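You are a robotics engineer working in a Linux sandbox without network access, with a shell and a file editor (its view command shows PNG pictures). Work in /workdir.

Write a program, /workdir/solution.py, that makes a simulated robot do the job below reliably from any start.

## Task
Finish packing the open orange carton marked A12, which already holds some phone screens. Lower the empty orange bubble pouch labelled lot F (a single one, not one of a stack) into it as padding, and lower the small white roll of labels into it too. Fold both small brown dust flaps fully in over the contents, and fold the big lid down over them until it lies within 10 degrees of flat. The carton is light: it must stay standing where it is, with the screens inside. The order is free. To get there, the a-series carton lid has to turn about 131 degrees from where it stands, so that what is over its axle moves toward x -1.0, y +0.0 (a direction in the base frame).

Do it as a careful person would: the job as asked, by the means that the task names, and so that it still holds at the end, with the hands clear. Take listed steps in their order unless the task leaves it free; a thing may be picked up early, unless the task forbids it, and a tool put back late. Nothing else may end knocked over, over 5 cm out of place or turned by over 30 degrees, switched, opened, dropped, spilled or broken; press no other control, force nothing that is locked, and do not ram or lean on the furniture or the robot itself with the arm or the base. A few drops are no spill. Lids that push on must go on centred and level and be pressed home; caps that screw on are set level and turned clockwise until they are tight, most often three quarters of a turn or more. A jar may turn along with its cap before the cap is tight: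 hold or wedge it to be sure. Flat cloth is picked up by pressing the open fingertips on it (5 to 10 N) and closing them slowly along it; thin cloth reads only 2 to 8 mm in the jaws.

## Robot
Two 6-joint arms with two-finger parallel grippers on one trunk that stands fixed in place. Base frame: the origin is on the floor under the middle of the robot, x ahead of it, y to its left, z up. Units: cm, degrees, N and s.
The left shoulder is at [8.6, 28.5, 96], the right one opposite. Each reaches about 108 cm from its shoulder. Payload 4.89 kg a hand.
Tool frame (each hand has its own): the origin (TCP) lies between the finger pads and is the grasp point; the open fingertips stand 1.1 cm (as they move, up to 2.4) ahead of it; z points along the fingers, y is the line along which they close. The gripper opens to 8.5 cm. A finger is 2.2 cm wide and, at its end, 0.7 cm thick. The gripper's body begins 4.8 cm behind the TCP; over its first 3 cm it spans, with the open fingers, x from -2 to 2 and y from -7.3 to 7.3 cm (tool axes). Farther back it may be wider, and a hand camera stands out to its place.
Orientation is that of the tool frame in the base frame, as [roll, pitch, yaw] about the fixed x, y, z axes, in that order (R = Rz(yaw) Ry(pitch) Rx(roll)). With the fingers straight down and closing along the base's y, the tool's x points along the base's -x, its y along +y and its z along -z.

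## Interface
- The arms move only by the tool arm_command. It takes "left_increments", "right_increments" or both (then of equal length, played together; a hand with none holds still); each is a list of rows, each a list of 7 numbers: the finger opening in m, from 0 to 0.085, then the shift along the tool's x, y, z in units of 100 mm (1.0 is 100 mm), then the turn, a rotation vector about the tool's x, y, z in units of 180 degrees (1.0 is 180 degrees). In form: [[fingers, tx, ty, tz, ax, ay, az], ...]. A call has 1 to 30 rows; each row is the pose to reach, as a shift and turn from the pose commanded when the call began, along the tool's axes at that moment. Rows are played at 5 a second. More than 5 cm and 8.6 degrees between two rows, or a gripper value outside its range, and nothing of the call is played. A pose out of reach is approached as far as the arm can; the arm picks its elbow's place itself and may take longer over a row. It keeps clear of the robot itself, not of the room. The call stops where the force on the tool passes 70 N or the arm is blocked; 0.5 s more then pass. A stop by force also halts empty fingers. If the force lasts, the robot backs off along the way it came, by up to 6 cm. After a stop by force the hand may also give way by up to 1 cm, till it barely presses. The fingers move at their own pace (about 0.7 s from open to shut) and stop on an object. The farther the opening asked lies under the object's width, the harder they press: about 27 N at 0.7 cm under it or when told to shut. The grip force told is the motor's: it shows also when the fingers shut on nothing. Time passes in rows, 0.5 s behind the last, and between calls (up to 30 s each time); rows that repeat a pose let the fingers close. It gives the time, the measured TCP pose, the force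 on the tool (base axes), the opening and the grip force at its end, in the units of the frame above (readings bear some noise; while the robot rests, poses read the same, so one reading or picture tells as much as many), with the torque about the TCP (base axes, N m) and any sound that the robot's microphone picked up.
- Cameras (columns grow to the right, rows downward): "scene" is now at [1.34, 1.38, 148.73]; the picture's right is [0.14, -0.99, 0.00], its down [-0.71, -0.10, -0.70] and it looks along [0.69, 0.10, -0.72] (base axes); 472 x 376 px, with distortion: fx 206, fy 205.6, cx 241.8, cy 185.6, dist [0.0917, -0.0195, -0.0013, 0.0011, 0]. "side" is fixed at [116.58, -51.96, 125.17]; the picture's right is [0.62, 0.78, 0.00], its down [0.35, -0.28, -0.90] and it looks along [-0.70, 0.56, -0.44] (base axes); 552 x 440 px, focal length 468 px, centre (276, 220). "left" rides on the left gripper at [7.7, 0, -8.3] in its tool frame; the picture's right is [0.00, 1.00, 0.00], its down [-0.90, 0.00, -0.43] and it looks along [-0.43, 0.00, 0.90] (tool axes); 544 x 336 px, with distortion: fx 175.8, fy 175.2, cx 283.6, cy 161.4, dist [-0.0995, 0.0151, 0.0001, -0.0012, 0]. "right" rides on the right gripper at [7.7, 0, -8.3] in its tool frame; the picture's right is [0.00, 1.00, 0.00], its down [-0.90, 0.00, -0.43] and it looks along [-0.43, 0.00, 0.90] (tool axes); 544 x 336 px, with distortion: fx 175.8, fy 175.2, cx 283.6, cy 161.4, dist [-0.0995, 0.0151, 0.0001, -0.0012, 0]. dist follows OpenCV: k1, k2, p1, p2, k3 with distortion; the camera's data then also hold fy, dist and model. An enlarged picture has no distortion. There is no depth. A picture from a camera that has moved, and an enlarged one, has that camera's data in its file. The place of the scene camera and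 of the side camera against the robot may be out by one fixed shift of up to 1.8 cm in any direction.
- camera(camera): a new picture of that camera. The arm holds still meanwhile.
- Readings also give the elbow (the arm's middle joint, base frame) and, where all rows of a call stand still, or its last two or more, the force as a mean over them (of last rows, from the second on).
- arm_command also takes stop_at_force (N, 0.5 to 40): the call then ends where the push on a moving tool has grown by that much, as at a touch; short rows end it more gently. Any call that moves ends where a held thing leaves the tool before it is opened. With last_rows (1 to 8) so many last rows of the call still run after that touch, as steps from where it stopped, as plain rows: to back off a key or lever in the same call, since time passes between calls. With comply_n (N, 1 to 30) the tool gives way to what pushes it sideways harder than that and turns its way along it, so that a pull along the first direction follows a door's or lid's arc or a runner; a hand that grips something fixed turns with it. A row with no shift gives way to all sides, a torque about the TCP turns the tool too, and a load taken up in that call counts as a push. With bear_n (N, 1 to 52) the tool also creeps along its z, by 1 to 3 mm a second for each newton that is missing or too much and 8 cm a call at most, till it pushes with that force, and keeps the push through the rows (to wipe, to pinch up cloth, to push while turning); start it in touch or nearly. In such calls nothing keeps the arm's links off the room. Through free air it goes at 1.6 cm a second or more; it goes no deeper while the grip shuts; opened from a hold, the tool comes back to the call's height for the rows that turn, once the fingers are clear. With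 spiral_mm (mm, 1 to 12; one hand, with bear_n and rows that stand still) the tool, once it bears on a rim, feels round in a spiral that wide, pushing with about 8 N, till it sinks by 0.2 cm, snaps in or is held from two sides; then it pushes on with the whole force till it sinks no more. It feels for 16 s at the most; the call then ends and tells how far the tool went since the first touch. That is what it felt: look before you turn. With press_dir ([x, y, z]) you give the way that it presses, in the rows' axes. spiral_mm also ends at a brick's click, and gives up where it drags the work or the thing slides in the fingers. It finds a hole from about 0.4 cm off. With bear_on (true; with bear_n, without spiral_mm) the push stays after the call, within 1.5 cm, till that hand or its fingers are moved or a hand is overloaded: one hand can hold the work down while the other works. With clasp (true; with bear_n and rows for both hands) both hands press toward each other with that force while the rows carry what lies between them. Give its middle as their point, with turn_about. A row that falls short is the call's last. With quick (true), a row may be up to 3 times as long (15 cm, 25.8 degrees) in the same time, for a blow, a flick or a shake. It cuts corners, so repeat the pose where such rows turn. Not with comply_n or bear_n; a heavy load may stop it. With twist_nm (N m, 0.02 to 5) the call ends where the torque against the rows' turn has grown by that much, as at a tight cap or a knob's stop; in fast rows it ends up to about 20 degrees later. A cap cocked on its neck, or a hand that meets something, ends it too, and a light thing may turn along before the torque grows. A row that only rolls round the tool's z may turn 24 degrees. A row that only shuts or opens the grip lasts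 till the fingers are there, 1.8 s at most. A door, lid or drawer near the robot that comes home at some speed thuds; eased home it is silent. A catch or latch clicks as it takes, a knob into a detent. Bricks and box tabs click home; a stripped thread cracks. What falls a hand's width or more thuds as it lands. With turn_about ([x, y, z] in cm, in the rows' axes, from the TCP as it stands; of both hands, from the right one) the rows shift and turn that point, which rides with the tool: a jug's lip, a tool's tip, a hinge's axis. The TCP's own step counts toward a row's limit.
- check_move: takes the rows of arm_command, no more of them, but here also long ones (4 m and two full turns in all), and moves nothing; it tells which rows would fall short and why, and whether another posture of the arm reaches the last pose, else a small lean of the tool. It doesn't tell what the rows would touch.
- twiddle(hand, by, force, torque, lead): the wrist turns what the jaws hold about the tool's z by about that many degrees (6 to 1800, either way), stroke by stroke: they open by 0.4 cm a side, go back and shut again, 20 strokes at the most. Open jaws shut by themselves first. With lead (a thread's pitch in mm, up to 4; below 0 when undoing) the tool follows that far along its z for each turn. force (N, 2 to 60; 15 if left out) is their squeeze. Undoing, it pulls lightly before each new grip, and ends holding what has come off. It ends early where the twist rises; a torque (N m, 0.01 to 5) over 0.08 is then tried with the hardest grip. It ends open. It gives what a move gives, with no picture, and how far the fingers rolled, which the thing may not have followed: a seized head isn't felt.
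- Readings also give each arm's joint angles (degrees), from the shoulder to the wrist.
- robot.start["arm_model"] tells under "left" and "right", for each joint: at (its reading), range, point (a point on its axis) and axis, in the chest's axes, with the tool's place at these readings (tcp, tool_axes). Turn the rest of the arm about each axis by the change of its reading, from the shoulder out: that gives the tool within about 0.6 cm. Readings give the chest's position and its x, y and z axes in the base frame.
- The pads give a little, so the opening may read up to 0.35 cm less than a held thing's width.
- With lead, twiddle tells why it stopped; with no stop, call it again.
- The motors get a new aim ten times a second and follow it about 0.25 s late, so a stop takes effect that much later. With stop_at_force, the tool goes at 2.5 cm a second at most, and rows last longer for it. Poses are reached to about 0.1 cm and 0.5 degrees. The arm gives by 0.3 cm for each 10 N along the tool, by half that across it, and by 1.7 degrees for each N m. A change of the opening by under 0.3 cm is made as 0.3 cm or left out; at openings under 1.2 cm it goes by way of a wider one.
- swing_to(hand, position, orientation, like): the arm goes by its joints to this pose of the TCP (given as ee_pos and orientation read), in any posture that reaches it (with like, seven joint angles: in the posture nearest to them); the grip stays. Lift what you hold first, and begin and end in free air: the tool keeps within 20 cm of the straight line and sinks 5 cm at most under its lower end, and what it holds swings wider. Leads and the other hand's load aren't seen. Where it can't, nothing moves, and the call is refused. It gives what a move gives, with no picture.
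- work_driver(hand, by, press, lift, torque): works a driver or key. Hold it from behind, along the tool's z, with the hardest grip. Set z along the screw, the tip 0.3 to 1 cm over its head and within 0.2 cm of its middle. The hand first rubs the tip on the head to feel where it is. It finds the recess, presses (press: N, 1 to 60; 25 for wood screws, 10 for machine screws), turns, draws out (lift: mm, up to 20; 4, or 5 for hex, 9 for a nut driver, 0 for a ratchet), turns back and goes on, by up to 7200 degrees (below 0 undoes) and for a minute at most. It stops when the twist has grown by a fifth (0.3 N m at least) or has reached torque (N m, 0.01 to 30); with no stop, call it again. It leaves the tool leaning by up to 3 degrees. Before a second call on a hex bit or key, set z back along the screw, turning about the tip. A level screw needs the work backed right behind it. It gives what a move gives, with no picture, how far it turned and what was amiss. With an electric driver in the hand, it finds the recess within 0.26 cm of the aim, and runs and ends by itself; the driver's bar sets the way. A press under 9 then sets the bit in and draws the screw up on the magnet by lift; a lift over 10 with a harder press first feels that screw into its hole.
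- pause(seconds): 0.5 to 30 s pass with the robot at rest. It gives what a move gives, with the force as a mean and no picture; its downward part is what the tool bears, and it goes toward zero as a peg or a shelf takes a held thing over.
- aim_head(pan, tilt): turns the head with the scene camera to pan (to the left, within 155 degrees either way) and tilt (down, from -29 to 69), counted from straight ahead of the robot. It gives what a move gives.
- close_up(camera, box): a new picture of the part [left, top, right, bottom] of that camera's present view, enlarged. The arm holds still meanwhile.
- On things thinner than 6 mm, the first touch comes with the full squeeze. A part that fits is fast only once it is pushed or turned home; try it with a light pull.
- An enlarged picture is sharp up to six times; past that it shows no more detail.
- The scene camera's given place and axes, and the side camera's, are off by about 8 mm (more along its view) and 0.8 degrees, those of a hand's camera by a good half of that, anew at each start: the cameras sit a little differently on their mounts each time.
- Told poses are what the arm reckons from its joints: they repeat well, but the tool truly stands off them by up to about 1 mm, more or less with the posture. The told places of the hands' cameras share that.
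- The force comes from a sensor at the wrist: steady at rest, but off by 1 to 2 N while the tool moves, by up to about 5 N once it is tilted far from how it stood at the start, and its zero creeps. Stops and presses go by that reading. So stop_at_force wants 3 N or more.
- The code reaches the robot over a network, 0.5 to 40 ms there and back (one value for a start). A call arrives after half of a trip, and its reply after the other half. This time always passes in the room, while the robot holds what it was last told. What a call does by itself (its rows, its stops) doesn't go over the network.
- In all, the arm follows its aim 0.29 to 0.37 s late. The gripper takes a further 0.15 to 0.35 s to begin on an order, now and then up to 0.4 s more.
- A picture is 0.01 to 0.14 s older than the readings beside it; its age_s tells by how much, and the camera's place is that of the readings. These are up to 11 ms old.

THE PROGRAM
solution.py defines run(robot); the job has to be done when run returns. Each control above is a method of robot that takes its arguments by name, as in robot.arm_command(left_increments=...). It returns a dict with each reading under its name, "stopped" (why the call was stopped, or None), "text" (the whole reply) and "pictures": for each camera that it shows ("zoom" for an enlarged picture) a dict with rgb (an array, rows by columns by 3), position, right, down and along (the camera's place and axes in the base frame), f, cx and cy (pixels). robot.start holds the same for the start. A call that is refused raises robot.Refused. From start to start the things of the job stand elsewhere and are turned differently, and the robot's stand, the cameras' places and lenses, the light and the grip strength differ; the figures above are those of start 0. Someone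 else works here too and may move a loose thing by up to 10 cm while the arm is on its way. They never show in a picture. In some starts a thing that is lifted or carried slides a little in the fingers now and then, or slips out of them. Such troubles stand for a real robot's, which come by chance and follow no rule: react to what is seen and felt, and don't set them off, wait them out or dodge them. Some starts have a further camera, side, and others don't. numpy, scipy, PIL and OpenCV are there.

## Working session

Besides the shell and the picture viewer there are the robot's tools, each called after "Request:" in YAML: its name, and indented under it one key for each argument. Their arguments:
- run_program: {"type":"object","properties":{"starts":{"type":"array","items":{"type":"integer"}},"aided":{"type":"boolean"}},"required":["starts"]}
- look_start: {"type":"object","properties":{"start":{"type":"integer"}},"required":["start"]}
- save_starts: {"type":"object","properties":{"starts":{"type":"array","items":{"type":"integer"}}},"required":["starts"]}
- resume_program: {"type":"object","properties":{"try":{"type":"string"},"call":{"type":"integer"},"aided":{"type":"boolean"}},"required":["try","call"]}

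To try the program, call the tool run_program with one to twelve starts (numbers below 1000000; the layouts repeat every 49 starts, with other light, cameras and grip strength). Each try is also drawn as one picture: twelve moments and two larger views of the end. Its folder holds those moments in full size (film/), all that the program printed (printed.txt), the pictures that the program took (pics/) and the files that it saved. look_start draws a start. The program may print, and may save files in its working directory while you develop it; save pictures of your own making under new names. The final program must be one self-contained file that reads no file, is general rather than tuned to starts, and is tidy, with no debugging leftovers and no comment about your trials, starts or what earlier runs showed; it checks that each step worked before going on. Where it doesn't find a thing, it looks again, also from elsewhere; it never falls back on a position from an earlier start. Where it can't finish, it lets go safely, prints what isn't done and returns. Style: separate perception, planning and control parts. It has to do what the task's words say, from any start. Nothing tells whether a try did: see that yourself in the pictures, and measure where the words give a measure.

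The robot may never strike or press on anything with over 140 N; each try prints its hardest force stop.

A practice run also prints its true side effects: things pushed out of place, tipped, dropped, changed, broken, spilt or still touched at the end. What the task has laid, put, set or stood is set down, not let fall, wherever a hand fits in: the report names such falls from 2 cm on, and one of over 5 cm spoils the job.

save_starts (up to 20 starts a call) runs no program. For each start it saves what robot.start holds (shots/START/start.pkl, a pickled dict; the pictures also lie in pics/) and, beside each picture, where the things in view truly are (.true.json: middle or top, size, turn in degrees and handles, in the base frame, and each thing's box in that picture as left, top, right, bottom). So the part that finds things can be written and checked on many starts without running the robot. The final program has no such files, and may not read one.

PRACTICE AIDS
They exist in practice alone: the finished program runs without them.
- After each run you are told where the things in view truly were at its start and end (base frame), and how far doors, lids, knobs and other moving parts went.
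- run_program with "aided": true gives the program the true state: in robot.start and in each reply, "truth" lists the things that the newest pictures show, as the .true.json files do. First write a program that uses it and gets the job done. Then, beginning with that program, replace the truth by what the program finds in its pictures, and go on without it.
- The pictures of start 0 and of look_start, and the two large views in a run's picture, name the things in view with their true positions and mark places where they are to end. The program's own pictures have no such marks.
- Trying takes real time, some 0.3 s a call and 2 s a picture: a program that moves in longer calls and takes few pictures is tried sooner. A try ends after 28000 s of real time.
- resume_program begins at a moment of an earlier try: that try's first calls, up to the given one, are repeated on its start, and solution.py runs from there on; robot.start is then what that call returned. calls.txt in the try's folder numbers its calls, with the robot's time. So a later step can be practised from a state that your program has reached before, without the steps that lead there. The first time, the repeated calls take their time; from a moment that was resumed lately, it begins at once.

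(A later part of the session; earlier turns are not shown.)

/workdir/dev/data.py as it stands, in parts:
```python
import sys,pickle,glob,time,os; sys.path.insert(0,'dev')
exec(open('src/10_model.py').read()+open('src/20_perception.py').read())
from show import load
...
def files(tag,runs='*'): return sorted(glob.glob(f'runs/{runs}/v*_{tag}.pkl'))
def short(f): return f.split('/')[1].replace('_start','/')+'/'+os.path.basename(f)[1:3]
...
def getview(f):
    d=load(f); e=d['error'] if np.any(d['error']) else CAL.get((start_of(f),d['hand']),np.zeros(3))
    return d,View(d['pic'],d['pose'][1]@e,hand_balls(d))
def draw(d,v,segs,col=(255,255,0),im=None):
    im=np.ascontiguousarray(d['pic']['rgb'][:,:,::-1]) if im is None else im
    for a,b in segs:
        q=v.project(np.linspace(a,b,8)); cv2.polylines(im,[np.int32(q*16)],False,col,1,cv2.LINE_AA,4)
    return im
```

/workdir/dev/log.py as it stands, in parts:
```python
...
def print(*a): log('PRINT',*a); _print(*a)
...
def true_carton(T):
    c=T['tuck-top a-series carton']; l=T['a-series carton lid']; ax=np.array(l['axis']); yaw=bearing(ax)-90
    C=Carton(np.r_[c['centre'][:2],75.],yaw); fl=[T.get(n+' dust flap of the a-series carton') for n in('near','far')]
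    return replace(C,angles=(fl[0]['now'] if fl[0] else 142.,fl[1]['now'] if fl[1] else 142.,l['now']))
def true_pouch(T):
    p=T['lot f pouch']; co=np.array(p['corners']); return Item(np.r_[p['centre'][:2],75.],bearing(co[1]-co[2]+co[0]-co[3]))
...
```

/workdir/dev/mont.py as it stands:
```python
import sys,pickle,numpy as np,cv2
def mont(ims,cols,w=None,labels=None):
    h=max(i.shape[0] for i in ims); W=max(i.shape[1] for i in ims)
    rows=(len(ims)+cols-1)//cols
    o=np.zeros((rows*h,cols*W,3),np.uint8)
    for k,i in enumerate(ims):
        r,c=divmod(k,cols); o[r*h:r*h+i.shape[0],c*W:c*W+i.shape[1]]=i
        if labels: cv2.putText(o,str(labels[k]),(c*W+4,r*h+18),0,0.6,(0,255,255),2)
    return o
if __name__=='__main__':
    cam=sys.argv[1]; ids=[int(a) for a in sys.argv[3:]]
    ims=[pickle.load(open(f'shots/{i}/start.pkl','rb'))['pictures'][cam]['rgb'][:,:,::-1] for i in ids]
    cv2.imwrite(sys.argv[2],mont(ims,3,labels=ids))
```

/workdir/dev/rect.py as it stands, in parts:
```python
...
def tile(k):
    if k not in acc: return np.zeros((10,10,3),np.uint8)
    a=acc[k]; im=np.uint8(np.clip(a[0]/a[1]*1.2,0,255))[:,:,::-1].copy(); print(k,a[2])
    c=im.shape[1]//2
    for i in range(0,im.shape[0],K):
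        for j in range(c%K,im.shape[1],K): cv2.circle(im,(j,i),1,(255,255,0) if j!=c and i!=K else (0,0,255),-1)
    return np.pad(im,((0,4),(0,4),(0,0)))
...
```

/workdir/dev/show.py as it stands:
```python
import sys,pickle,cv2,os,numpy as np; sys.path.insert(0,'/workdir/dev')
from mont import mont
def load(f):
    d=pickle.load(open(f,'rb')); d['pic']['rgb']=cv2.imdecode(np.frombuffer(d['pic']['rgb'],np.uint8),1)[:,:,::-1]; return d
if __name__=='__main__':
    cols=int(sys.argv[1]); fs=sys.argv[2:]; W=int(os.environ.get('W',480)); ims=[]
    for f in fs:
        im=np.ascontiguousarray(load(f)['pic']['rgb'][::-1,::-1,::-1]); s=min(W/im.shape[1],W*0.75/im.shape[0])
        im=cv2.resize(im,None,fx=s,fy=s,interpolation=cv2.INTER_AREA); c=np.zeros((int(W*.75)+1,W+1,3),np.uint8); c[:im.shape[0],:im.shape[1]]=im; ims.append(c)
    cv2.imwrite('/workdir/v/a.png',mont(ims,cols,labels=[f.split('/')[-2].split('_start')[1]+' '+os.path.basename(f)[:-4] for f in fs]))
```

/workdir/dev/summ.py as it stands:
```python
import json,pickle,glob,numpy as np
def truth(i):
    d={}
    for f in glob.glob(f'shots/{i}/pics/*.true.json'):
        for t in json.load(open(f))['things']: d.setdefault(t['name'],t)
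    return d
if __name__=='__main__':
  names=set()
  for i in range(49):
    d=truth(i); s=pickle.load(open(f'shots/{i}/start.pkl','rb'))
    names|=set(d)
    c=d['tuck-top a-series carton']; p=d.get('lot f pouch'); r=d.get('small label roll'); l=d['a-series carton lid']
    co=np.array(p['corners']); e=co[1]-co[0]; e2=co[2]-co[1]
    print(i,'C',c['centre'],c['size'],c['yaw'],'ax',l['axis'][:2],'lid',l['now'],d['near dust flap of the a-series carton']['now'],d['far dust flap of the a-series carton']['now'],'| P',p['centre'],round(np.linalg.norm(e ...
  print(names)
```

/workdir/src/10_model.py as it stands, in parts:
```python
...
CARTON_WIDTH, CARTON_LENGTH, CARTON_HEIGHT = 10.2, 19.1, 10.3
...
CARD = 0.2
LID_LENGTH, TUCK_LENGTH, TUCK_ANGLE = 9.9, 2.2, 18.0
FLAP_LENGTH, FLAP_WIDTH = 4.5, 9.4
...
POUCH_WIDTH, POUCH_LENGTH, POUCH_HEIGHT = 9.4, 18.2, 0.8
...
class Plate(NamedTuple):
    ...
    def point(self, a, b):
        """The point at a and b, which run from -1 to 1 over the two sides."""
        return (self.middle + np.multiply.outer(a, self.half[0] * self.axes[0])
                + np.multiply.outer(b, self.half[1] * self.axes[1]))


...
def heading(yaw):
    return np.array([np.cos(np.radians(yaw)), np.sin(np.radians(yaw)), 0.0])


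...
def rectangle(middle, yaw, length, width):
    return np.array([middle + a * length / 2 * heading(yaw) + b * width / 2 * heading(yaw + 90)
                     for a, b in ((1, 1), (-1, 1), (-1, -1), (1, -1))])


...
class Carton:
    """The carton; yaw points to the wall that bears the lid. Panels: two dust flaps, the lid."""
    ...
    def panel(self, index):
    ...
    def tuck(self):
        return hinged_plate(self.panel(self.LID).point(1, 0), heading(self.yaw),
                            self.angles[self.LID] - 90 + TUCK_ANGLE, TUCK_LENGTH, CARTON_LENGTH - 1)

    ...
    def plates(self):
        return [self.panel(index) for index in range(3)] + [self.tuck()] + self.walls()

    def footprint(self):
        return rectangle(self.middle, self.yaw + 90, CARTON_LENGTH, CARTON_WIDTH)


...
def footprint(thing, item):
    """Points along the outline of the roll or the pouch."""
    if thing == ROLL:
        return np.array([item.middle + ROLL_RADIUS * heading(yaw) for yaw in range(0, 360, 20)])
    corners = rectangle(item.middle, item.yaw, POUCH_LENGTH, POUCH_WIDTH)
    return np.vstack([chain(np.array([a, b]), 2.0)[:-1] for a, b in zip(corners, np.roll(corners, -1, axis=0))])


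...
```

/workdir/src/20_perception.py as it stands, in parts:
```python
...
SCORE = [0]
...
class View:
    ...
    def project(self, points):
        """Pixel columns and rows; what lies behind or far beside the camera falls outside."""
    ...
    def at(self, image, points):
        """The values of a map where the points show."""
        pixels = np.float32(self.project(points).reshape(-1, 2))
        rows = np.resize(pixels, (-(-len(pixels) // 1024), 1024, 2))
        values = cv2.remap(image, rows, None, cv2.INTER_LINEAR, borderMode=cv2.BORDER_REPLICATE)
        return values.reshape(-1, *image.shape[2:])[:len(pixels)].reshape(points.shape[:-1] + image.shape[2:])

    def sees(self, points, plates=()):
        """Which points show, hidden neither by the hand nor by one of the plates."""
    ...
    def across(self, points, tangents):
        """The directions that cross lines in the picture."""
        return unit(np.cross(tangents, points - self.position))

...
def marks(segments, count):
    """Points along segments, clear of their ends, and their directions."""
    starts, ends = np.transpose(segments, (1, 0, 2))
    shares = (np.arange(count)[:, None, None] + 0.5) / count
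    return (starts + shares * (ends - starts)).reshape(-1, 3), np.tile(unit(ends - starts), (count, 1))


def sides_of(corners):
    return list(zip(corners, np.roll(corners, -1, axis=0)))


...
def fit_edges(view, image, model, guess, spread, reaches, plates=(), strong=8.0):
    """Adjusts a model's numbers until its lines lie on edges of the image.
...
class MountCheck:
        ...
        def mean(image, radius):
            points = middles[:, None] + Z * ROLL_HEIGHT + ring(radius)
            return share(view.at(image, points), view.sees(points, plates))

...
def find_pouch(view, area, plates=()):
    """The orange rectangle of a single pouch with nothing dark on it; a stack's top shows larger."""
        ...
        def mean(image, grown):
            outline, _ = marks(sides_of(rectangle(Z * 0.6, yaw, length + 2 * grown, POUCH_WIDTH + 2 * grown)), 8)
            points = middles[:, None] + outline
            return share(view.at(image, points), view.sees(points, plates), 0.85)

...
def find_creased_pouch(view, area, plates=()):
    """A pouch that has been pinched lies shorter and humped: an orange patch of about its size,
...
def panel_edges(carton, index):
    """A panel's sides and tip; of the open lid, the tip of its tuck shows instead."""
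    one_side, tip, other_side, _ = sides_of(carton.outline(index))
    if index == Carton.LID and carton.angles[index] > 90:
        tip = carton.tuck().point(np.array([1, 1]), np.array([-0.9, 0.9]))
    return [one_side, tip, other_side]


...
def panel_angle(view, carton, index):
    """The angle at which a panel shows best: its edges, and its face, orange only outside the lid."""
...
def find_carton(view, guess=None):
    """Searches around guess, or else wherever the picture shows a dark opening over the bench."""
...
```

View /workdir/v/a.png

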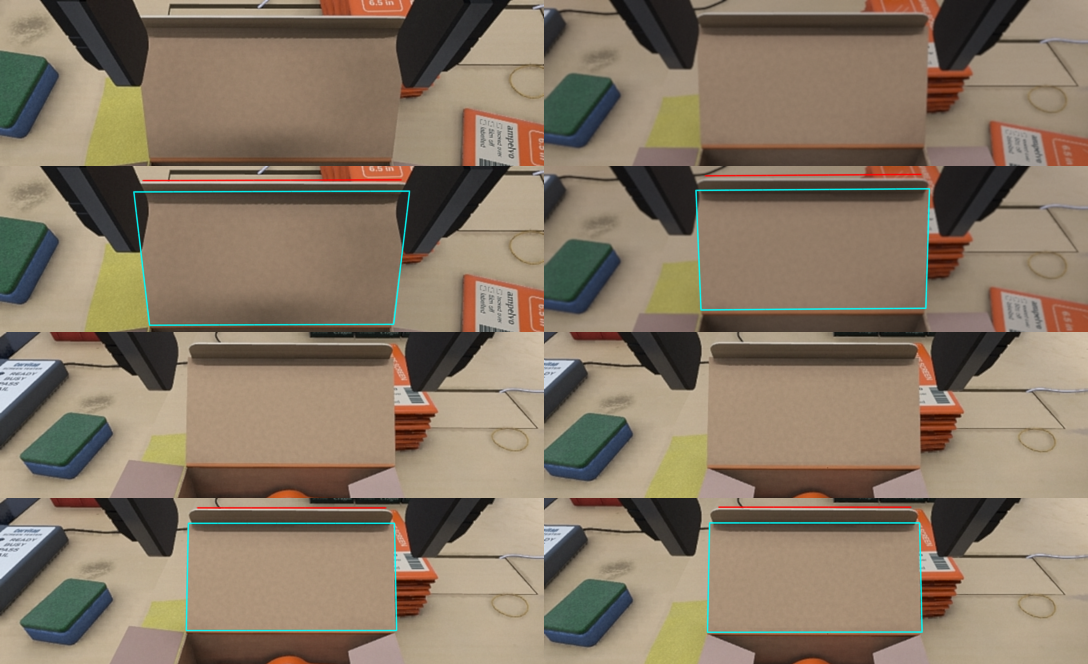

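```bash
cd /workdir; cat > dev/t_tuck.py <<'E'
exec(open('dev/data.py').read())
fs=[f for r in ('018*','019*','02*') for f in files('carton',r)+files('bench',r)]
A=np.arange(-1.5,1.51,.1); B=np.arange(-3.2,0.6,.1); tot=np.zeros((len(A),len(B))); n=0
W=np.arange(-1,1.01,.1); side=np.zeros(len(W))
for f in fs:
    d,v=getview(f)
    try: T=true_carton(d['alltruth'])
    except KeyError: continue
    if T.angles[2]<100: continue
    def built(x): return Carton(np.r_[x[:2],75.],x[2],T.angles)
    def model(x):
        c=built(x); top=sides_of(rectangle(c.middle+Z*CARTON_HEIGHT,c.yaw,CARTON_WIDTH-CARD,CARTON_LENGTH-CARD))
        return marks(top+top+sides_of(c.footprint()),7)
    C=built(fit_edges(v,v.colour,model,[*T.middle[:2],T.yaw],[1,1,5],(0.5,.3,.2),T.plates()))
    L=C.panel(2); base=L.point(np.ones(13),np.linspace(-.6,.6,13)); tan=np.tile(L.axes[1],(13,1))
    if v.sees(base).mean()<0.7: continue
    P=base+A[:,None,None,None]*L.axes[0]+B[None,:,None,None]*L.axes[2]
    ac=v.across(P,tan)
    g=np.linalg.norm(v.at(v.colour,P+.1*ac)-v.at(v.colour,P-.1*ac),axis=-1)
    tot+=np.minimum(g,20).mean(-1); n+=1
    for s in(-1,1):
        base=L.point(np.linspace(-.6,.7,10),s*np.ones(10)); P=base+s*W[:,None,None]*L.axes[1]; ac=v.across(P,np.tile(L.axes[0],(10,1)))
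        side+=(np.minimum(np.linalg.norm(v.at(v.colour,P+.1*ac)-v.at(v.colour,P-.1*ac),axis=-1),20)*v.sees(P)).mean(-1)
print(n); tot/=n
print('   ',' '.join(f'{b:4.1f}' for b in B[::2]))
for a,row in zip(A,tot): print(f'{a:4.1f}',' '.join(f'{x:4.1f}' for x in row[::2]))
print(W,side/n/2)
T=Carton(np.r_[0,0,75.],0); print('model',(T.tuck().point(1,0)-T.panel(2).point(1,0))@T.panel(2).axes.T)
E
python3 dev/t_tuck.py
```

```text
96
    -3.2 -3.0 -2.8 -2.6 -2.4 -2.2 -2.0 -1.8 -1.6 -1.4 -1.2 -1.0 -0.8 -0.6 -0.4 -0.2  0.0  0.2  0.4
-1.5  3.2  3.1  3.2  3.6  4.2  4.7  4.8  4.2  3.2  2.6  2.3  2.2  2.2  2.1  2.1  2.1  2.2  2.4  2.6
-1.4  4.1  3.9  3.8  3.8  3.9  4.4  5.1  5.1  4.5  3.8  3.0  2.6  2.3  2.2  2.1  2.1  2.2  2.4  2.4
-1.3  4.1  4.1  4.1  4.1  4.1  4.3  4.7  5.0  5.0  4.8  4.2  3.4  2.8  2.3  2.1  2.1  2.2  2.4  2.4
-1.2  3.7  3.8  3.8  3.8  4.0  4.2  4.4  4.5  4.6  5.0  5.1  4.8  4.0  3.1  2.6  2.3  2.3  2.5  2.6
-1.1  3.6  3.8  3.8  3.7  3.6  3.7  4.1  4.1  4.1  4.5  5.0  5.5  5.5  5.0  4.2  3.5  3.2  3.3  3.0
-1.0  4.4  4.3  4.4  4.6  4.7  4.5  4.4  4.3  4.3  4.6  5.0  5.7  6.4  6.9  6.9  6.5  6.0  5.5  4.8
-0.9  5.2  5.6  5.9  5.9  6.2  6.6  6.5  6.0  5.6  5.7  5.9  6.2  6.7  7.6  8.5  9.2  9.2  8.6  7.8
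-0.8  5.7  5.8  6.0  6.3  6.7  6.9  7.2  7.2  6.7  6.2  6.0  6.0  6.2  6.5  7.3  8.1  8.8  9.4  9.0
-0.7  4.6  4.8  4.9  4.8  5.0  5.3  5.5  5.6  5.6  5.5  5.2  4.7  4.6  4.7  4.8  5.0  6.0  6.8  7.1
-0.6  3.5  3.6  3.7  3.8  3.9  3.9  4.0  3.9  4.1  4.4  4.5  4.5  4.3  3.9  3.6  3.8  4.0  4.4  5.0
-0.5  3.0  3.0  3.1  3.2  3.5  3.7  3.9  3.7  3.5  3.6  4.1  4.6  4.8  4.6  4.4  4.1  3.9  4.0  4.0
-0.4  2.9  2.9  2.9  3.0  3.3  3.6  3.8  3.7  3.6  3.6  3.6  4.0  4.6  5.0  4.8  4.5  4.5  4.3  3.9
-0.3  3.0  2.8  2.7  2.7  2.9  3.1  3.3  3.3  3.3  3.4  3.7  3.6  3.7  4.1  4.6  5.0  5.1  5.0  4.7
-0.2  5.1  4.0  3.7  3.6  3.8  3.9  4.0  3.9  4.0  4.3  4.4  4.4  4.3  3.9  4.0  4.6  5.6  5.9  5.4
-0.1  6.9  5.5  4.2  3.7  3.8  3.8  3.8  3.6  3.8  4.0  4.2  4.4  4.3  4.3  4.3  4.4  4.8  5.3  5.4
 0.0  8.5  7.8  6.3  4.5  3.7  3.6  3.4  3.2  3.1  3.2  3.5  3.5  3.7  3.7  3.8  4.0  4.2  4.1  4.2
 0.1  8.3  9.1  8.8  7.4  5.3  4.0  3.7  3.4  3.2  3.2  2.9  3.0  3.1  3.4  3.8  4.2  4.4  4.2  3.7
 0.2  8.0  8.1  9.2  9.4  9.1  7.0  5.1  4.1  3.8  3.4  3.4  3.4  3.6  3.9  4.1  4.4  4.6  4.5  4.2
 0.3  9.5 10.3 10.3 11.0 11.6 11.7 10.5  7.8  6.1  5.4  5.1  4.9  4.7  4.6  4.6  4.9  5.1  5.0  4.6
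 0.4 12.4 12.9 13.9 14.5 15.1 16.7 16.6 15.4 13.2 10.9  9.4  8.4  7.7  7.1  6.7  6.5  6.3  5.9  5.4
 0.5 11.4 12.2 13.1 14.3 15.4 15.7 16.5 17.2 17.1 16.1 14.3 12.9 11.7 10.8 10.2  9.8  9.4  9.0  8.5
 0.6 10.1 10.5 11.3 12.4 13.5 14.3 14.8 15.1 16.2 16.6 15.9 14.7 13.3 12.6 11.7 11.1 10.7 10.2  9.9
 0.7  8.0  8.4  9.0  9.7 10.6 11.7 12.4 12.9 13.4 13.9 14.8 14.7 13.7 12.6 11.7 11.4 10.7  9.8  9.3
 0.8  6.2  6.7  6.8  7.1  7.2  7.6  8.5  9.6  9.9 10.3 11.3 11.8 12.6 12.2 11.6 11.3 10.9 10.7 10.3
 0.9  4.8  4.8  4.8  4.9  5.0  5.2  5.3  5.6  6.6  7.7  8.3  9.4 10.4 10.6 10.6 10.3  9.8  9.1  8.7
 1.0  3.4  3.3  3.5  3.9  4.1  4.3  4.3  4.1  4.4  5.2  6.3  6.8  7.3  8.4  8.8  8.8  8.3  7.7  7.6
 1.1  2.4  2.5  2.6  3.0  3.3  3.2  3.1  3.1  3.2  3.4  4.0  5.0  5.8  6.2  7.3  8.5  8.1  7.7  6.9
 1.2  1.9  2.0  2.2  2.3  2.3  2.2  2.2  2.2  2.4  2.6  2.7  3.1  4.0  5.0  5.7  6.1  7.2  7.2  6.5
 1.3  1.7  1.9  1.9  2.0  2.0  2.0  1.9  1.9  2.0  2.1  2.2  2.3  2.5  3.2  4.2  5.0  5.3  5.7  6.4
 1.4  1.4  1.6  1.5  1.6  1.7  1.8  1.7  1.6  1.7  1.7  1.8  2.0  2.1  2.3  2.9  3.8  4.3  4.7  5.1
 1.5  1.2  1.2  1.1  1.3  1.4  1.4  1.4  1.2  1.3  1.3  1.5  1.6  1.8  2.0  2.3  2.7  3.2  3.7  4.2
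[-1.  -0.9 -0.8 -0.7 -0.6 -0.5 -0.4 -0.3 -0.2 -0.1 -0.   0.1  0.2  0.3  0.4  0.5  0.6  0.7  0.8  0.9  1. ] [ 1.16  1.22  1.29  1.35  1.46  1.61  2.01  3.48  6.89 10.81 11.78  9.66  5.97  3.54  2.52  2.2   2.09  2.06  1.99  1.99  2.01]
model [ 0.68  0.   -2.09]
```

```bash
cd /workdir; sed -i 's/LID_LENGTH, TUCK_LENGTH, TUCK_ANGLE = 9.9, 2.2, 18.0/LID_LENGTH, TUCK_LENGTH, TUCK_ANGLE = 9.9, 2.2, 14.0/' src/10_model.py
sed -i 's/tip = carton.tuck().point(np.array(\[1, 1\]), np.array(\[-0.9, 0.9\]))/tip = carton.tuck().point(np.array([0.75, 0.75]), np.array([-0.9, 0.9]))/' src/20_perception.py
cat > dev/t_lid.py <<'E'
exec(open('dev/data.py').read())
fs=[f for r in ('018*','019*','02*') for f in files('carton',r)]
rng=np.random.default_rng(0); out=[]
for f in fs:
    d,v=getview(f)
    try: T=true_carton(d['alltruth'])
    except KeyError: continue
    if T.angles[2]<100: continue
    row=[]
    for a0 in (120,135,150):
        g=Carton(T.middle+np.r_[rng.normal(size=2)*.3,0],T.yaw+rng.normal()*.5,tuple(140. if a>90 else 0. for a in T.angles[:2])+(a0,)); C=find_carton(v,g)
        row+=[C.angles[2]-T.angles[2]]
        if a0==135: pa=panel_angle(v,C,2); s=SCORE[0]
    row+=[(pa or 0)-T.angles[2]]; out.append(row); 
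    if np.abs(row).max()>6: print(short(f),np.round(row),np.round(s,2),flush=True)
out=np.array(out); print(len(out),np.median(out,0),np.percentile(abs(out),90,axis=0),abs(out).max(0))
E
time python3 dev/t_lid.py
```

```text
018/0/03 [-21.  -2.  -0.   1.] [0.97 0.33]
018/0/08 [-21.  -1.  -0.   2.] [1.   0.35]
018/0/09 [-20.   0.   1.   2.] [0.93 0.46]
018/0/10 [-21.   1.   1.   2.] [0.93 0.46]
018/4/07 [-7.  0.  0.  1.] [0.95 0.43]
018/4/11 [-17.   3.   2.   2.] [0.92 0.43]
018/4/12 [-24.   2.   1.   4.] [0.91 0.35]
018/44/05 [ 7.  3.  3. -1.] [0.98 0.16]
018/44/08 [ 6. -1.  6. -2.] [0.99 0.4 ]
018/44/12 [ 6.  7. -1. -2.] [0.97 0.68]
018/44/13 [-20.   2.   1.   0.] [0.94 0.46]
018/44/14 [-11.  -1.  -1.  -0.] [0.88 0.45]
019/62/05 [-8. -1.  1.  1.] [0.97 0.46]
019/62/13 [-30.  -4.   0.   4.] [0.92 0.18]
019/62/22 [-13.  -4.   0.   4.] [0.93 0.44]
019/62/29 [-31.  -2.  -0.   2.] [0.94 0.3 ]
019/62/36 [-31.   1.  -0.   2.] [0.94 0.45]
019/62/43 [-30.   1.  -0.   2.] [0.96 0.47]
020/20/24 [-2.  2.  6.  6.] [0.93 0.34]
021/35/17 [-12.   4.   1.   2.] [0.92 0.4 ]
021/35/18 [-13.  -1.  -0.   1.] [0.83 0.36]
021/7/17 [-23.  -1.  -0.   3.] [0.98 0.43]
022/1002/03 [-2.  4. 11.  7.] [0.97 0.19]
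022/1002/05 [-2. -3. 14.  7.] [0.97 0.34]
022/1002/08 [-19.  -1.  -0.   1.] [0.95 0.3 ]
022/1002/11 [-2. -2.  6.  0.] [0.92 0.48]
022/1002/12 [-21.   1.   2.   4.] [0.91 0.46]
022/1002/13 [-21.   2.   2.   4.] [0.91 0.39]
022/1010/05 [-10.  -8.   2.   4.] [0.98 0.4 ]
022/1010/13 [-16.  -1.  -1.   2.] [0.93 0.43]
022/1024/05 [7. 6. 7. 3.] [0.94 0.47]
022/1024/10 [7. 6. 6. 0.] [0.96 0.48]
022/1024/21 [6. 6. 5. 0.] [0.93 0.59]
022/1033/07 [-9.  1.  1.  2.] [0.96 0.45]
022/1033/12 [-10.   1.   1.   2.] [0.98 0.64]
022/1033/13 [-19.  -0.  -0.   2.] [0.94 0.48]
022/1033/14 [-20.   0.   0.   2.] [0.94 0.44]
022/1033/15 [  -7.   -4.    0. -148.] [0.31 0.31]
022/1033/16 [-6. -2.  2. 12.] [0.68 0.47]
022/1047/09 [-7.  0.  0.  2.] [0.93 0.5 ]
022/1047/10 [-17.  -1.   0.   2.] [0.94 0.38]
84 [-2.25 -0.08  0.11  2.1 ] [20.94  3.66  3.37  4.6 ] [ 30.9    7.56  14.29 148.5 ]
real	0m41.648s
user	0m41.789s
sys	0m0.076s
```

```bash
cd /workdir; for s in 1002 1010 1024 1025 1033 1047; do echo == $s; grep -A1 -E "CONTACT" runs/022_start$s/log.txt | grep -v -- '^--' | cut -c1-150| paste - - ; done; grep -h " angle " runs/02*/log.txt runs/018*/log.txt | cut -d' ' -f3- | sort | awk '{printf "%s | ", $0}'; echo; sed -n '/34 87s/,/53 /p' runs/022_start1010/log.txt | cut -c1-220
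```

```text
== 1002
[52 123s] CONTACT [ 78.67 -20.77] 74.9	[53 123s] pouch left [ 78.85 -20.76] 74.8 [ 0.83 18.3   9.36] ERR [-0.15 -0.26] -0.1
== 1010
[34 87s] CONTACT [ 88.89 -25.6 ] 74.2	[35 87s] pouch right [ 88.92 -25.38] 74.2 [ 0.65 17.72  9.2 ] ERR [-0.08  0.12] -0.9
[51 132s] CONTACT [ 79.69 -19.66] 74.4	[52 132s] pouch right None [ 0.41 18.21  9.47] 
== 1024
[26 73s] CONTACT [ 74.32 -23.12] 0.0	[27 73s] roll right [ 74.17 -23.21] 0.0 0.68 ERR [-0.43 -0.31] 0.0
[64 196s] CONTACT [ 87.56 -26.08] 75.0	[65 196s] pouch right None [ 0.33 18.47  9.57] 
[83 264s] CONTACT [ 88.81 -23.84] 76.4	[84 264s] pouch right [ 88.87 -23.88] 76.1 [ 0.59 18.19  9.64] ERR [-0.13 -0.28] -0.4
[92 291s] CONTACT [ 88.73 -29.54] 76.6	[93 291s] pouch right None [ 0.37 18.24  9.55] 
[105 330s] CONTACT [ 70.97 -29.74] 76.4	[106 330s] pouch right None [ 0.45 18.32  9.4 ] 
== 1025
[34 93s] CONTACT [ 83.91 -20.81] 75.0	[35 93s] pouch right None [ 0.37 18.19  9.77] 
[44 122s] CONTACT [ 74.99 -20.59] 71.7	[45 122s] pouch left None [ 0.41 17.91  9.4 ] 
== 1033
[17 47s] CONTACT [68.42  1.  ] 0.0	[18 47s] roll left [68.48  1.02] 0.0 0.41 ERR [ 0.08 -0.08] 0.0
[43 114s] CONTACT [ 88.86 -25.69] 74.6	[44 114s] pouch right [ 89.03 -25.65] 74.8 [ 0.66 17.93  9.26] ERR [0.03 0.05] -0.4
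[52 132s] CONTACT [ 79.68 -22.78] 75.0	[53 132s] pouch right [ 79.83 -22.82] 76.0 [ 0.82 18.3   9.35] ERR [-0.07 -0.12] 0.1
== 1047
[36 98s] CONTACT [ 78.78 -20.78] 74.3	[37 98s] pouch left [ 78.79 -20.71] 74.8 [ 0.82 18.23  9.34] ERR [-0.21 -0.21] -0.6
angle 0 -2.0 [0.94 0.37] | angle 0 -2.0 [0.97 0.37] | angle 0 -2.0 [0.97 0.38] | angle 0 -2.0 [0.97 0.39] | angle 0 -4.0 [0.94 0.35] | angle 0 -4.0 [0.95 0.36] | angle 0 -6.0 [0.88 0.69] | angle 0 -6.0 [0.91 0.66] | angle 0 -6.0 [0.93 0.71] | angle 0 -6.0 [0.94 0.36] | angle 0 -6.0 [0.94 0.45] | angle 1 -2.0 [0.94 0.13] | angle 1 -2.0 [0.94 0.36] | angle 1 -2.0 [0.94 0.38] | angle 1 -2.0 [0.94 0.4 ] | angle 1 -2.0 [0.95 0.4 ] | angle 1 -2.0 [1.   0.34] | angle 1 -4.0 [0.94 0.23] | angle 1 -4.0 [0.97 0.5 ] | angle 1 -6.0 [0.97 0.7 ] | angle 1 0.0 [0.91 0.39] | angle 1 0.0 [0.97 0.39] | angle 2 142.0 [0.51 0.51] | angle 2 2.0 [0.79 0.34] | angle 2 2.0 [0.9  0.21] | angle 2 4.0 [0.86 0.22] | angle 2 4.0 [0.87 0.04] | angle 2 4.0 [0.87 0.05] | angle 2 4.0 [0.89 0.05] | angle 2 4.0 [0.93 0.05] | angle 2 4.0 [0.93 0.15] | angle 2 6.0 [0.83 0.12] | angle 2 6.0 [0.85 0.26] | angle 2 8.0 [0.84 0.15] | 
[34 87s]  feel right True [ 88.81 -25.49  77.87] goal [ 88.8  -25.51  77.02] F [0.2 0.  3.3] w 4.52
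[34 87s] CONTACT [ 88.89 -25.6 ] 74.2
[35 87s] pouch right [ 88.92 -25.38] 74.2 [ 0.65 17.72  9.2 ] ERR [-0.08  0.12] -0.9
[36 91s]  bear right [ 79.74 -19.54  77.84] [ 1.4 -0.1  3.5] 4.56
[37 92s] plan pouch right 0.0 [ 80.36 -19.74  77.69] -16/20/0 > [80.14  5.29 83.53] -1/20/0
[41 96s] pouch right None [ 0.46 17.43  9.39] 
[41 96s] PRINT Setback in lowering the pouch into the carton: the pouch is not where it was.
[45 109s] pouch left [ 79.92 -19.53] 75.6 [ 0.77 18.4   9.38] ERR [ 0.22 -0.13] 0.6
[45 109s] plan pouch right 1.0 [ 80.38 -19.65  77.69] 166/-20/0 > [80.14  5.29 83.53] 179/-20/0
[49 123s] pouch right [ 79.69 -19.66] 74.4 [ 0.78 18.37  9.53] ERR [-0.01 -0.26] -0.6
[51 132s]  feel right True [ 80.16 -19.77  77.33] goal [ 80.16 -19.79  76.49] F [-0.2  0.7  3.5] w 7.05
[51 132s] CONTACT [ 79.69 -19.66] 74.4
[52 132s] pouch right None [ 0.41 18.21  9.47] 
[53 137s]  bear right [ 79.9  -19.73  78.24] [-0.3  0.9  6.4] 0.97
```

```bash
cd /workdir; cat > dev/t_moved.py <<'E'
exec(open('dev/data.py').read())
for run in sorted(glob.glob('runs/022*')):
    fs=sorted(glob.glob(run+'/v*_pouch.pkl'))
    for a,b in zip(fs,fs[1:]):
        da,va=getview(a); db,vb=getview(b)
        if db['pose'][0][2]>80 or da['pose'][0][2]<82: continue
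        P=find_pouch(va,da['area'],true_carton(da['alltruth']).plates()) or true_pouch(da['alltruth']); pl=true_carton(da['alltruth']).plates()
        u,w=heading(P.yaw),heading(P.yaw+90)
        pts=np.array([P.middle+Z*POUCH_HEIGHT+x*u+y*w for x in np.arange(-10.5,10.6,.3) for y in np.arange(-6,6.1,.3)])
        def c(sh):
            seen=va.sees(pts-sh,pl)&vb.sees(pts,pl)
            return np.corrcoef(va.at(va.orange,pts-sh)[seen],vb.at(vb.orange,pts)[seen])[0,1]
        print(short(b),round(db['width'],1),f"{vb.sees(pts,pl).mean():.2f}",f"{c(0*u):.2f}",'along',np.array([c(k*u) for k in(-5,-3,-2,-1,1,2,3,5)]),'across',np.array([c(k*w) for k in(-3,-2,-1,1,2,3)]))
E
python3 dev/t_moved.py
```

```text
022/1002/10 7.0 0.87 0.79 along [0.27 0.37 0.45 0.55 0.56 0.5  0.46 0.36] across [0.19 0.22 0.44 0.48 0.34 0.31]
022/1010/07 4.5 0.84 0.80 along [0.3  0.45 0.49 0.58 0.61 0.51 0.47 0.34] across [0.22 0.26 0.46 0.53 0.45 0.45]
022/1010/11 7.0 0.67 0.83 along [0.17 0.39 0.46 0.57 0.63 0.58 0.55 0.36] across [0.42 0.52 0.47 0.51 0.41 0.32]
022/1024/13 4.5 0.84 0.61 along [0.49 0.65 0.69 0.73 0.48 0.34 0.27 0.21] across [0.23 0.24 0.38 0.4  0.39 0.41]
022/1024/16 4.5 0.86 0.36 along [0.4  0.38 0.43 0.37 0.26 0.21 0.16 0.09] across [0.25 0.28 0.38 0.16 0.26 0.23]
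022/1024/18 4.5 0.79 0.75 along [0.23 0.38 0.44 0.52 0.45 0.39 0.39 0.27] across [0.2  0.19 0.29 0.34 0.44 0.45]
022/1024/20 7.1 0.68 0.84 along [0.09 0.34 0.42 0.53 0.65 0.66 0.65 0.48] across [0.51 0.55 0.5  0.54 0.39 0.3 ]
022/1025/07 4.5 0.86 0.55 along [ 0.32  0.39  0.35  0.36  0.31  0.25  0.17 -0.  ] across [0.07 0.16 0.26 0.64 0.53 0.51]
022/1025/09 6.4 0.64 0.61 along [0.15 0.24 0.32 0.49 0.58 0.55 0.51 0.4 ] across [0.54 0.48 0.4  0.33 0.26 0.19]
022/1033/09 4.5 0.85 0.78 along [0.38 0.51 0.52 0.61 0.55 0.45 0.37 0.26] across [0.2  0.23 0.45 0.47 0.4  0.43]
022/1033/11 7.1 0.87 0.83 along [0.3  0.41 0.49 0.59 0.6  0.53 0.49 0.35] across [0.26 0.31 0.5  0.56 0.42 0.39]
022/1047/07 7.1 0.88 0.62 along [0.14 0.19 0.25 0.34 0.41 0.36 0.34 0.27] across [0.07 0.12 0.27 0.5  0.31 0.29]
```

```bash
cd /workdir; cat > dev/t_moved.py <<'E'
exec(open('dev/data.py').read().replace("open('src/20_perception.py').read()","open('src/20_perception.py').read().replace('pouch.match > 0.52','pouch.match > 0.0')"))
L=[]
for run in sorted(glob.glob('runs/022*')):
    for b in sorted(glob.glob(run+'/v*_pouch.pkl')):
        db,vb=getview(b)
        if db['pose'][0][2]>80 and '1010/v08' not in b: continue
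        L.append(b)
        pl=true_carton(db['alltruth']).plates(); mid=db['area'].mean(0)
        P=find_pouch(vb,db['area'],pl); s=SCORE[0]
        Q=find_creased_pouch(vb,db['area'],pl)
        print(short(b),round(db['width'],1),(P.middle-mid)[:2],round(P.yaw),np.array(s),Q and ((Q.middle-mid)[:2],round(Q.match,2)))
open('v/list','w').write(' '.join(L))
E
python3 dev/t_moved.py; W=380 python3 dev/show.py 4 $(cat v/list)
```

```text
022/1002/10 7.0 [0.19 0.01] 75 [ 0.83 18.3   9.36] (array([-1.19,  0.21]), np.float64(0.65))
022/1010/07 4.5 [0.03 0.22] 74 [ 0.65 17.72  9.2 ] (array([-1.28,  1.6 ]), np.float64(0.65))
022/1010/08 8.5 [-0.45 -0.18] 74 [ 0.46 17.43  9.39] (array([-0.82,  0.4 ]), np.float64(1.0))
022/1010/11 7.0 [-0.03  0.09] 76 [ 0.41 18.21  9.47] None
022/1024/13 4.5 [1.2  5.11] 76 [ 0.33 18.47  9.57] None
022/1024/16 4.5 [ 0.06 -0.04] 76 [ 0.59 18.19  9.64] None
022/1024/18 4.5 [1.03 4.46] 77 [ 0.37 18.24  9.55] (array([0.01, 0.77]), np.float64(0.66))
022/1024/20 7.1 [ 2.53 -0.55] 76 [ 0.45 18.32  9.4 ] None
022/1025/07 4.5 [0.13 0.2 ] 75 [ 0.37 18.19  9.77] (array([-2.6 ,  2.24]), np.float64(0.49))
022/1025/09 6.4 [ 2.35 -0.84] 75 [ 0.41 17.91  9.4 ] None
022/1033/09 4.5 [0.17 0.04] 75 [ 0.66 17.93  9.26] (array([-1.27,  1.26]), np.float64(0.71))
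022/1033/11 7.1 [ 0.15 -0.04] 76 [ 0.82 18.3   9.35] (array([-1.14,  0.12]), np.float64(0.73))
022/1047/07 7.1 [0.01 0.08] 75 [ 0.82 18.23  9.34] (array([-1.54,  0.55]), np.float64(0.63))
```

View /workdir/v/a.png

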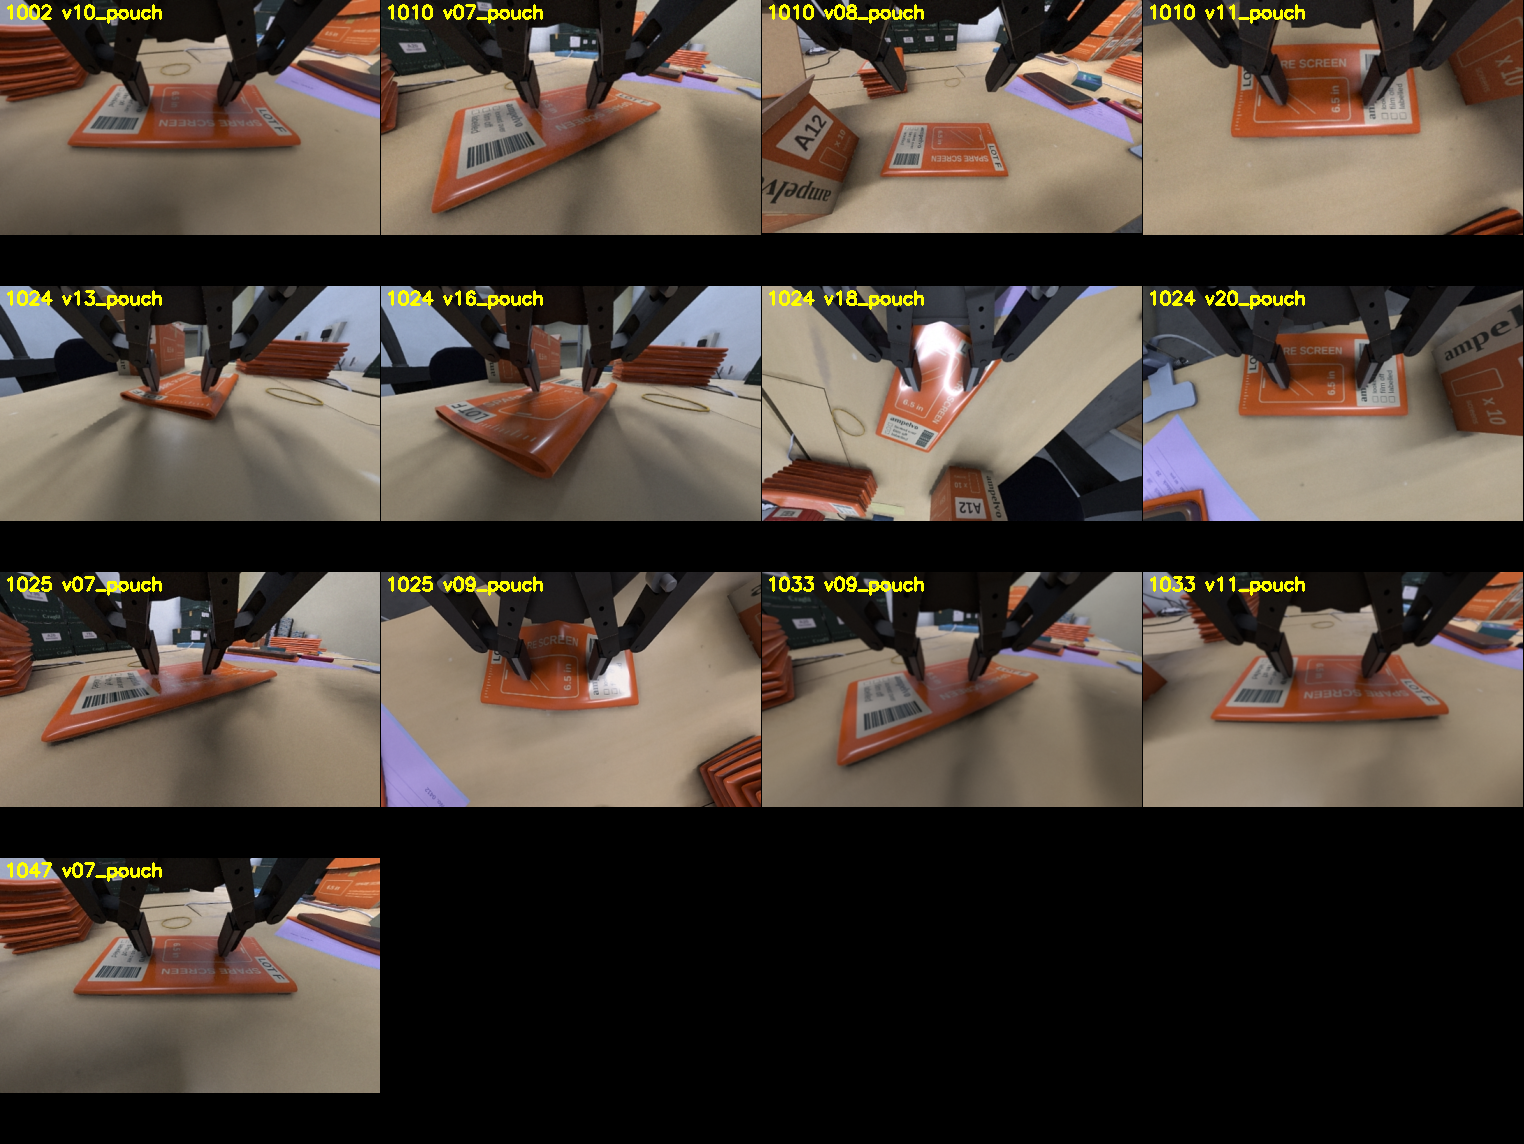

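```bash
cd /workdir; cat > dev/t_one.py <<'E'
exec(open('dev/data.py').read().replace("open('src/20_perception.py').read()","open('src/20_perception.py').read().replace('pouch.match > 0.52','pouch.match > 0.0')"))
ims=[]
for f in sys.argv[1:]:
    d,v=getview(f); pl=true_carton(d['alltruth']).plates(); P=find_pouch(v,d['area'],pl); m,l,w=SCORE[0]; print(short(f),np.array(SCORE[0]))
    im=draw(d,v,sides_of(rectangle(P.middle+Z*.4,P.yaw,l,w))); q=v.project(P.middle).astype(int)
    o=np.dstack([np.uint8(255*v.orange),np.uint8(255*v.dark),np.uint8(255*v.orange)])
    ims+=[cv2.resize(i[max(q[1]-70,0):q[1]+70,max(q[0]-130,0):q[0]+130][::-1,::-1],None,fx=2.5,fy=2.5) for i in(im,o)]
cv2.imwrite('v/a.png',mont(ims,2))
E
python3 dev/t_one.py runs/022_start1010/v08_pouch.pkl; sed -n 1,22p runs/021_start7/log.txt | cut -c1-200; grep -h "pouch \(left\|right\)" runs/02[12]*/log.txt runs/018*/log.txt | sed -E 's/.*\[ ?([0-9.]+) +([0-9.]+) +([0-9.]+) *\].*/\1\/\2/' | sort | tr '\n' ' '
```

```text
022/1010/08 [ 0.46 17.43  9.39]
[5 12s] lamp [ 57.6 -45.6] 0.0 0.83 mount [-0.57  0.02  1.3 ]
[8 16s] carton left [73.08  9.06] 90.0 [139. 143. 138.] [0.56 0.56 0.3  0.3 ] ERR [-0.12 -0.04] -0.6 R[64.3, -19.1, 76.8] P[83.9, -15.5, 75.4] top75.8 C[73.2, 9.1, 80.1] yaw90.0 [142.1, 142.1, 135.4]
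[8 16s] roll left [ 64.33 -19.12] 0.0 0.86 ERR [ 0.03 -0.02] 0.0
[8 16s] pouch left [ 83.95 -15.68] 75.4 [ 0.77 18.35  9.35] ERR [ 0.05 -0.18] 0.3
[11 23s] carton left [73.07  9.05] 90.4 [141. 141. 132.] [0.54] ERR [-0.13 -0.05] -0.1 R[64.3, -19.1, 76.8] P[83.9, -15.5, 75.4] top75.8 C[73.2, 9.1, 80.1] yaw90.0 [142.1, 142.1, 135.4]
[11 23s] plan roll left 0.0 [ 64.33 -19.12  77.4 ] -40/10/0 > [73.07  9.05 78.9 ] 90/10/0
[14 34s] roll left [ 64.32 -19.09] 0.0 0.89 ERR [0.02 0.01] 0.0
[16 38s]  feel left True [ 61.54 -16.72  79.69] goal [ 61.87 -17.04  77.4 ] F [-0.8 -0.2  1.2] w 8.51
[16 38s] PRINT Setback in lowering the label roll into the carton: the fingers met something on their way to the roll.
[17 40s] plan roll left 0.2 [ 64.32 -19.09  77.4 ] -20/10/0 > [73.07  9.05 78.9 ] 90/10/0
[20 47s] roll left [ 68.35 -11.89] 0.0 0.88 ERR [-0.05  0.01] 0.0
[20 47s] plan roll left 0.1 [ 68.35 -11.89  77.4 ] -20/10/0 > [73.07  9.05 78.9 ] 90/10/0
[23 54s] roll left [ 68.38 -11.9 ] 0.0 0.92 ERR [-0.02 -0.  ] 0.0
[25 59s]  feel left False [ 65.41 -10.75  77.35] goal [ 65.37 -10.81  77.4 ] F [-0.1  0.2  0. ] w 8.51
[26 62s]  feel left False [ 68.33 -11.94  77.38] goal [ 68.38 -11.9   77.4 ] F [-0.5  0.3 -0.1] w 8.51
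[27 63s]  fingers left 7.1 -> 8.0 [-0.1 -0.5  0. ]
[31 77s]  feel left True [73.11  9.02 78.94] goal [73.07  9.05 77.9 ] F [-0.3 -0.2  0.3] w 8.0
[36 83s] carton left [73.08  9.06] 90.5 [142. 141. 130.] [0.53] ERR [-0.12 -0.04] -0.1 R[73.1, 9.1, 78.2] P[83.9, -15.5, 75.4] top75.8 C[73.2, 9.1, 80.1] yaw90.0 [142.1, 142.1, 135.4]
[36 83s] roll left [73.02  9.02] 0.0 1.0 ERR [-0.08 -0.08] 0.0
[36 83s] packed roll True 1.0
[36 83s] plan pouch left 1.2 [ 84.26 -15.76  77.72] -15/25/0 > [73.08  9.04 83.54] 90/25/0
[39 89s] pouch left [ 83.82 -15.8 ] 75.2 [ 0.84 18.44  9.45] ERR [-0.08 -0.3 ] 0.2
0.33/18.47 0.37/18.19 0.37/18.24 0.37/18.24 0.4/18.18 0.41/17.91 0.41/18.21 0.44/18.37 0.45/18.32 0.46/17.43 0.51/18.38 0.52/18.15 0.53/18.15 0.56/18.22 0.59/18.19 0.6/18.53 0.61/18.2 0.63/18.36 0.65/17.72 0.65/18.31 0.66/17.93 0.67/18.07 0.67/18.37 0.69/18.3 0.7/18.1 0.7/18.35 0.71/18.34 0.73/18.34 0.73/18.34 0.74/18.39 0.75/18.2 0.75/18.43 0.76/18.26 0.77/18.35 0.77/18.4 0.78/18.37 0.8/18.35 0.8/18.54 0.82/18.23 0.82/18.3 0.82/18.42 0.82/18.49 0.83/18.3 0.84/18.44 0.85/18.28 0.85/18.39 0.85/18.55 0.86/18.36 0.86/18.45 0.86/18.49 0.87/18.35 0.87/18.61 0.89/18.38 0.93/18.36 0.93/18.62 69.35/12.93 70.11/10.01 70.22/9.92 73.05/9.05 73.08/9.04 73.09/9.05 76.89/15.9 80.14/5.29 80.14/5.29 80.16/5.06 80.59/4.89 [39 99s] plan pouch right 3.2 [ 71.45 -28.93  77.64] 164/-15/0 > [ 82.3  -10.54  83.47] 92/-15/-10 [64 153s] plan pouch right 5.6 [ 71.84 -28.83  77.64] 158/-15/0 > [ 82.3  -10.54  83.47] 92/-15/-10 [76 209s] plan pouch right 4.7 [ 71.36 -29.86  77.69] 166/-20/0 > [76.08 -6.39 83.5 ] -180/-15/0 [88 212s] plan pouch right 4.8 [ 71.32 -28.84  77.57] 148/-10/0 > [ 82.08 -10.75  83.37] 92/-11/-15 [95 298s] plan pouch right 4.7 [ 71.2  -29.65  77.69] 167/-20/0 > [76.48 -6.29 83.5 ] -180/-15/0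 
```

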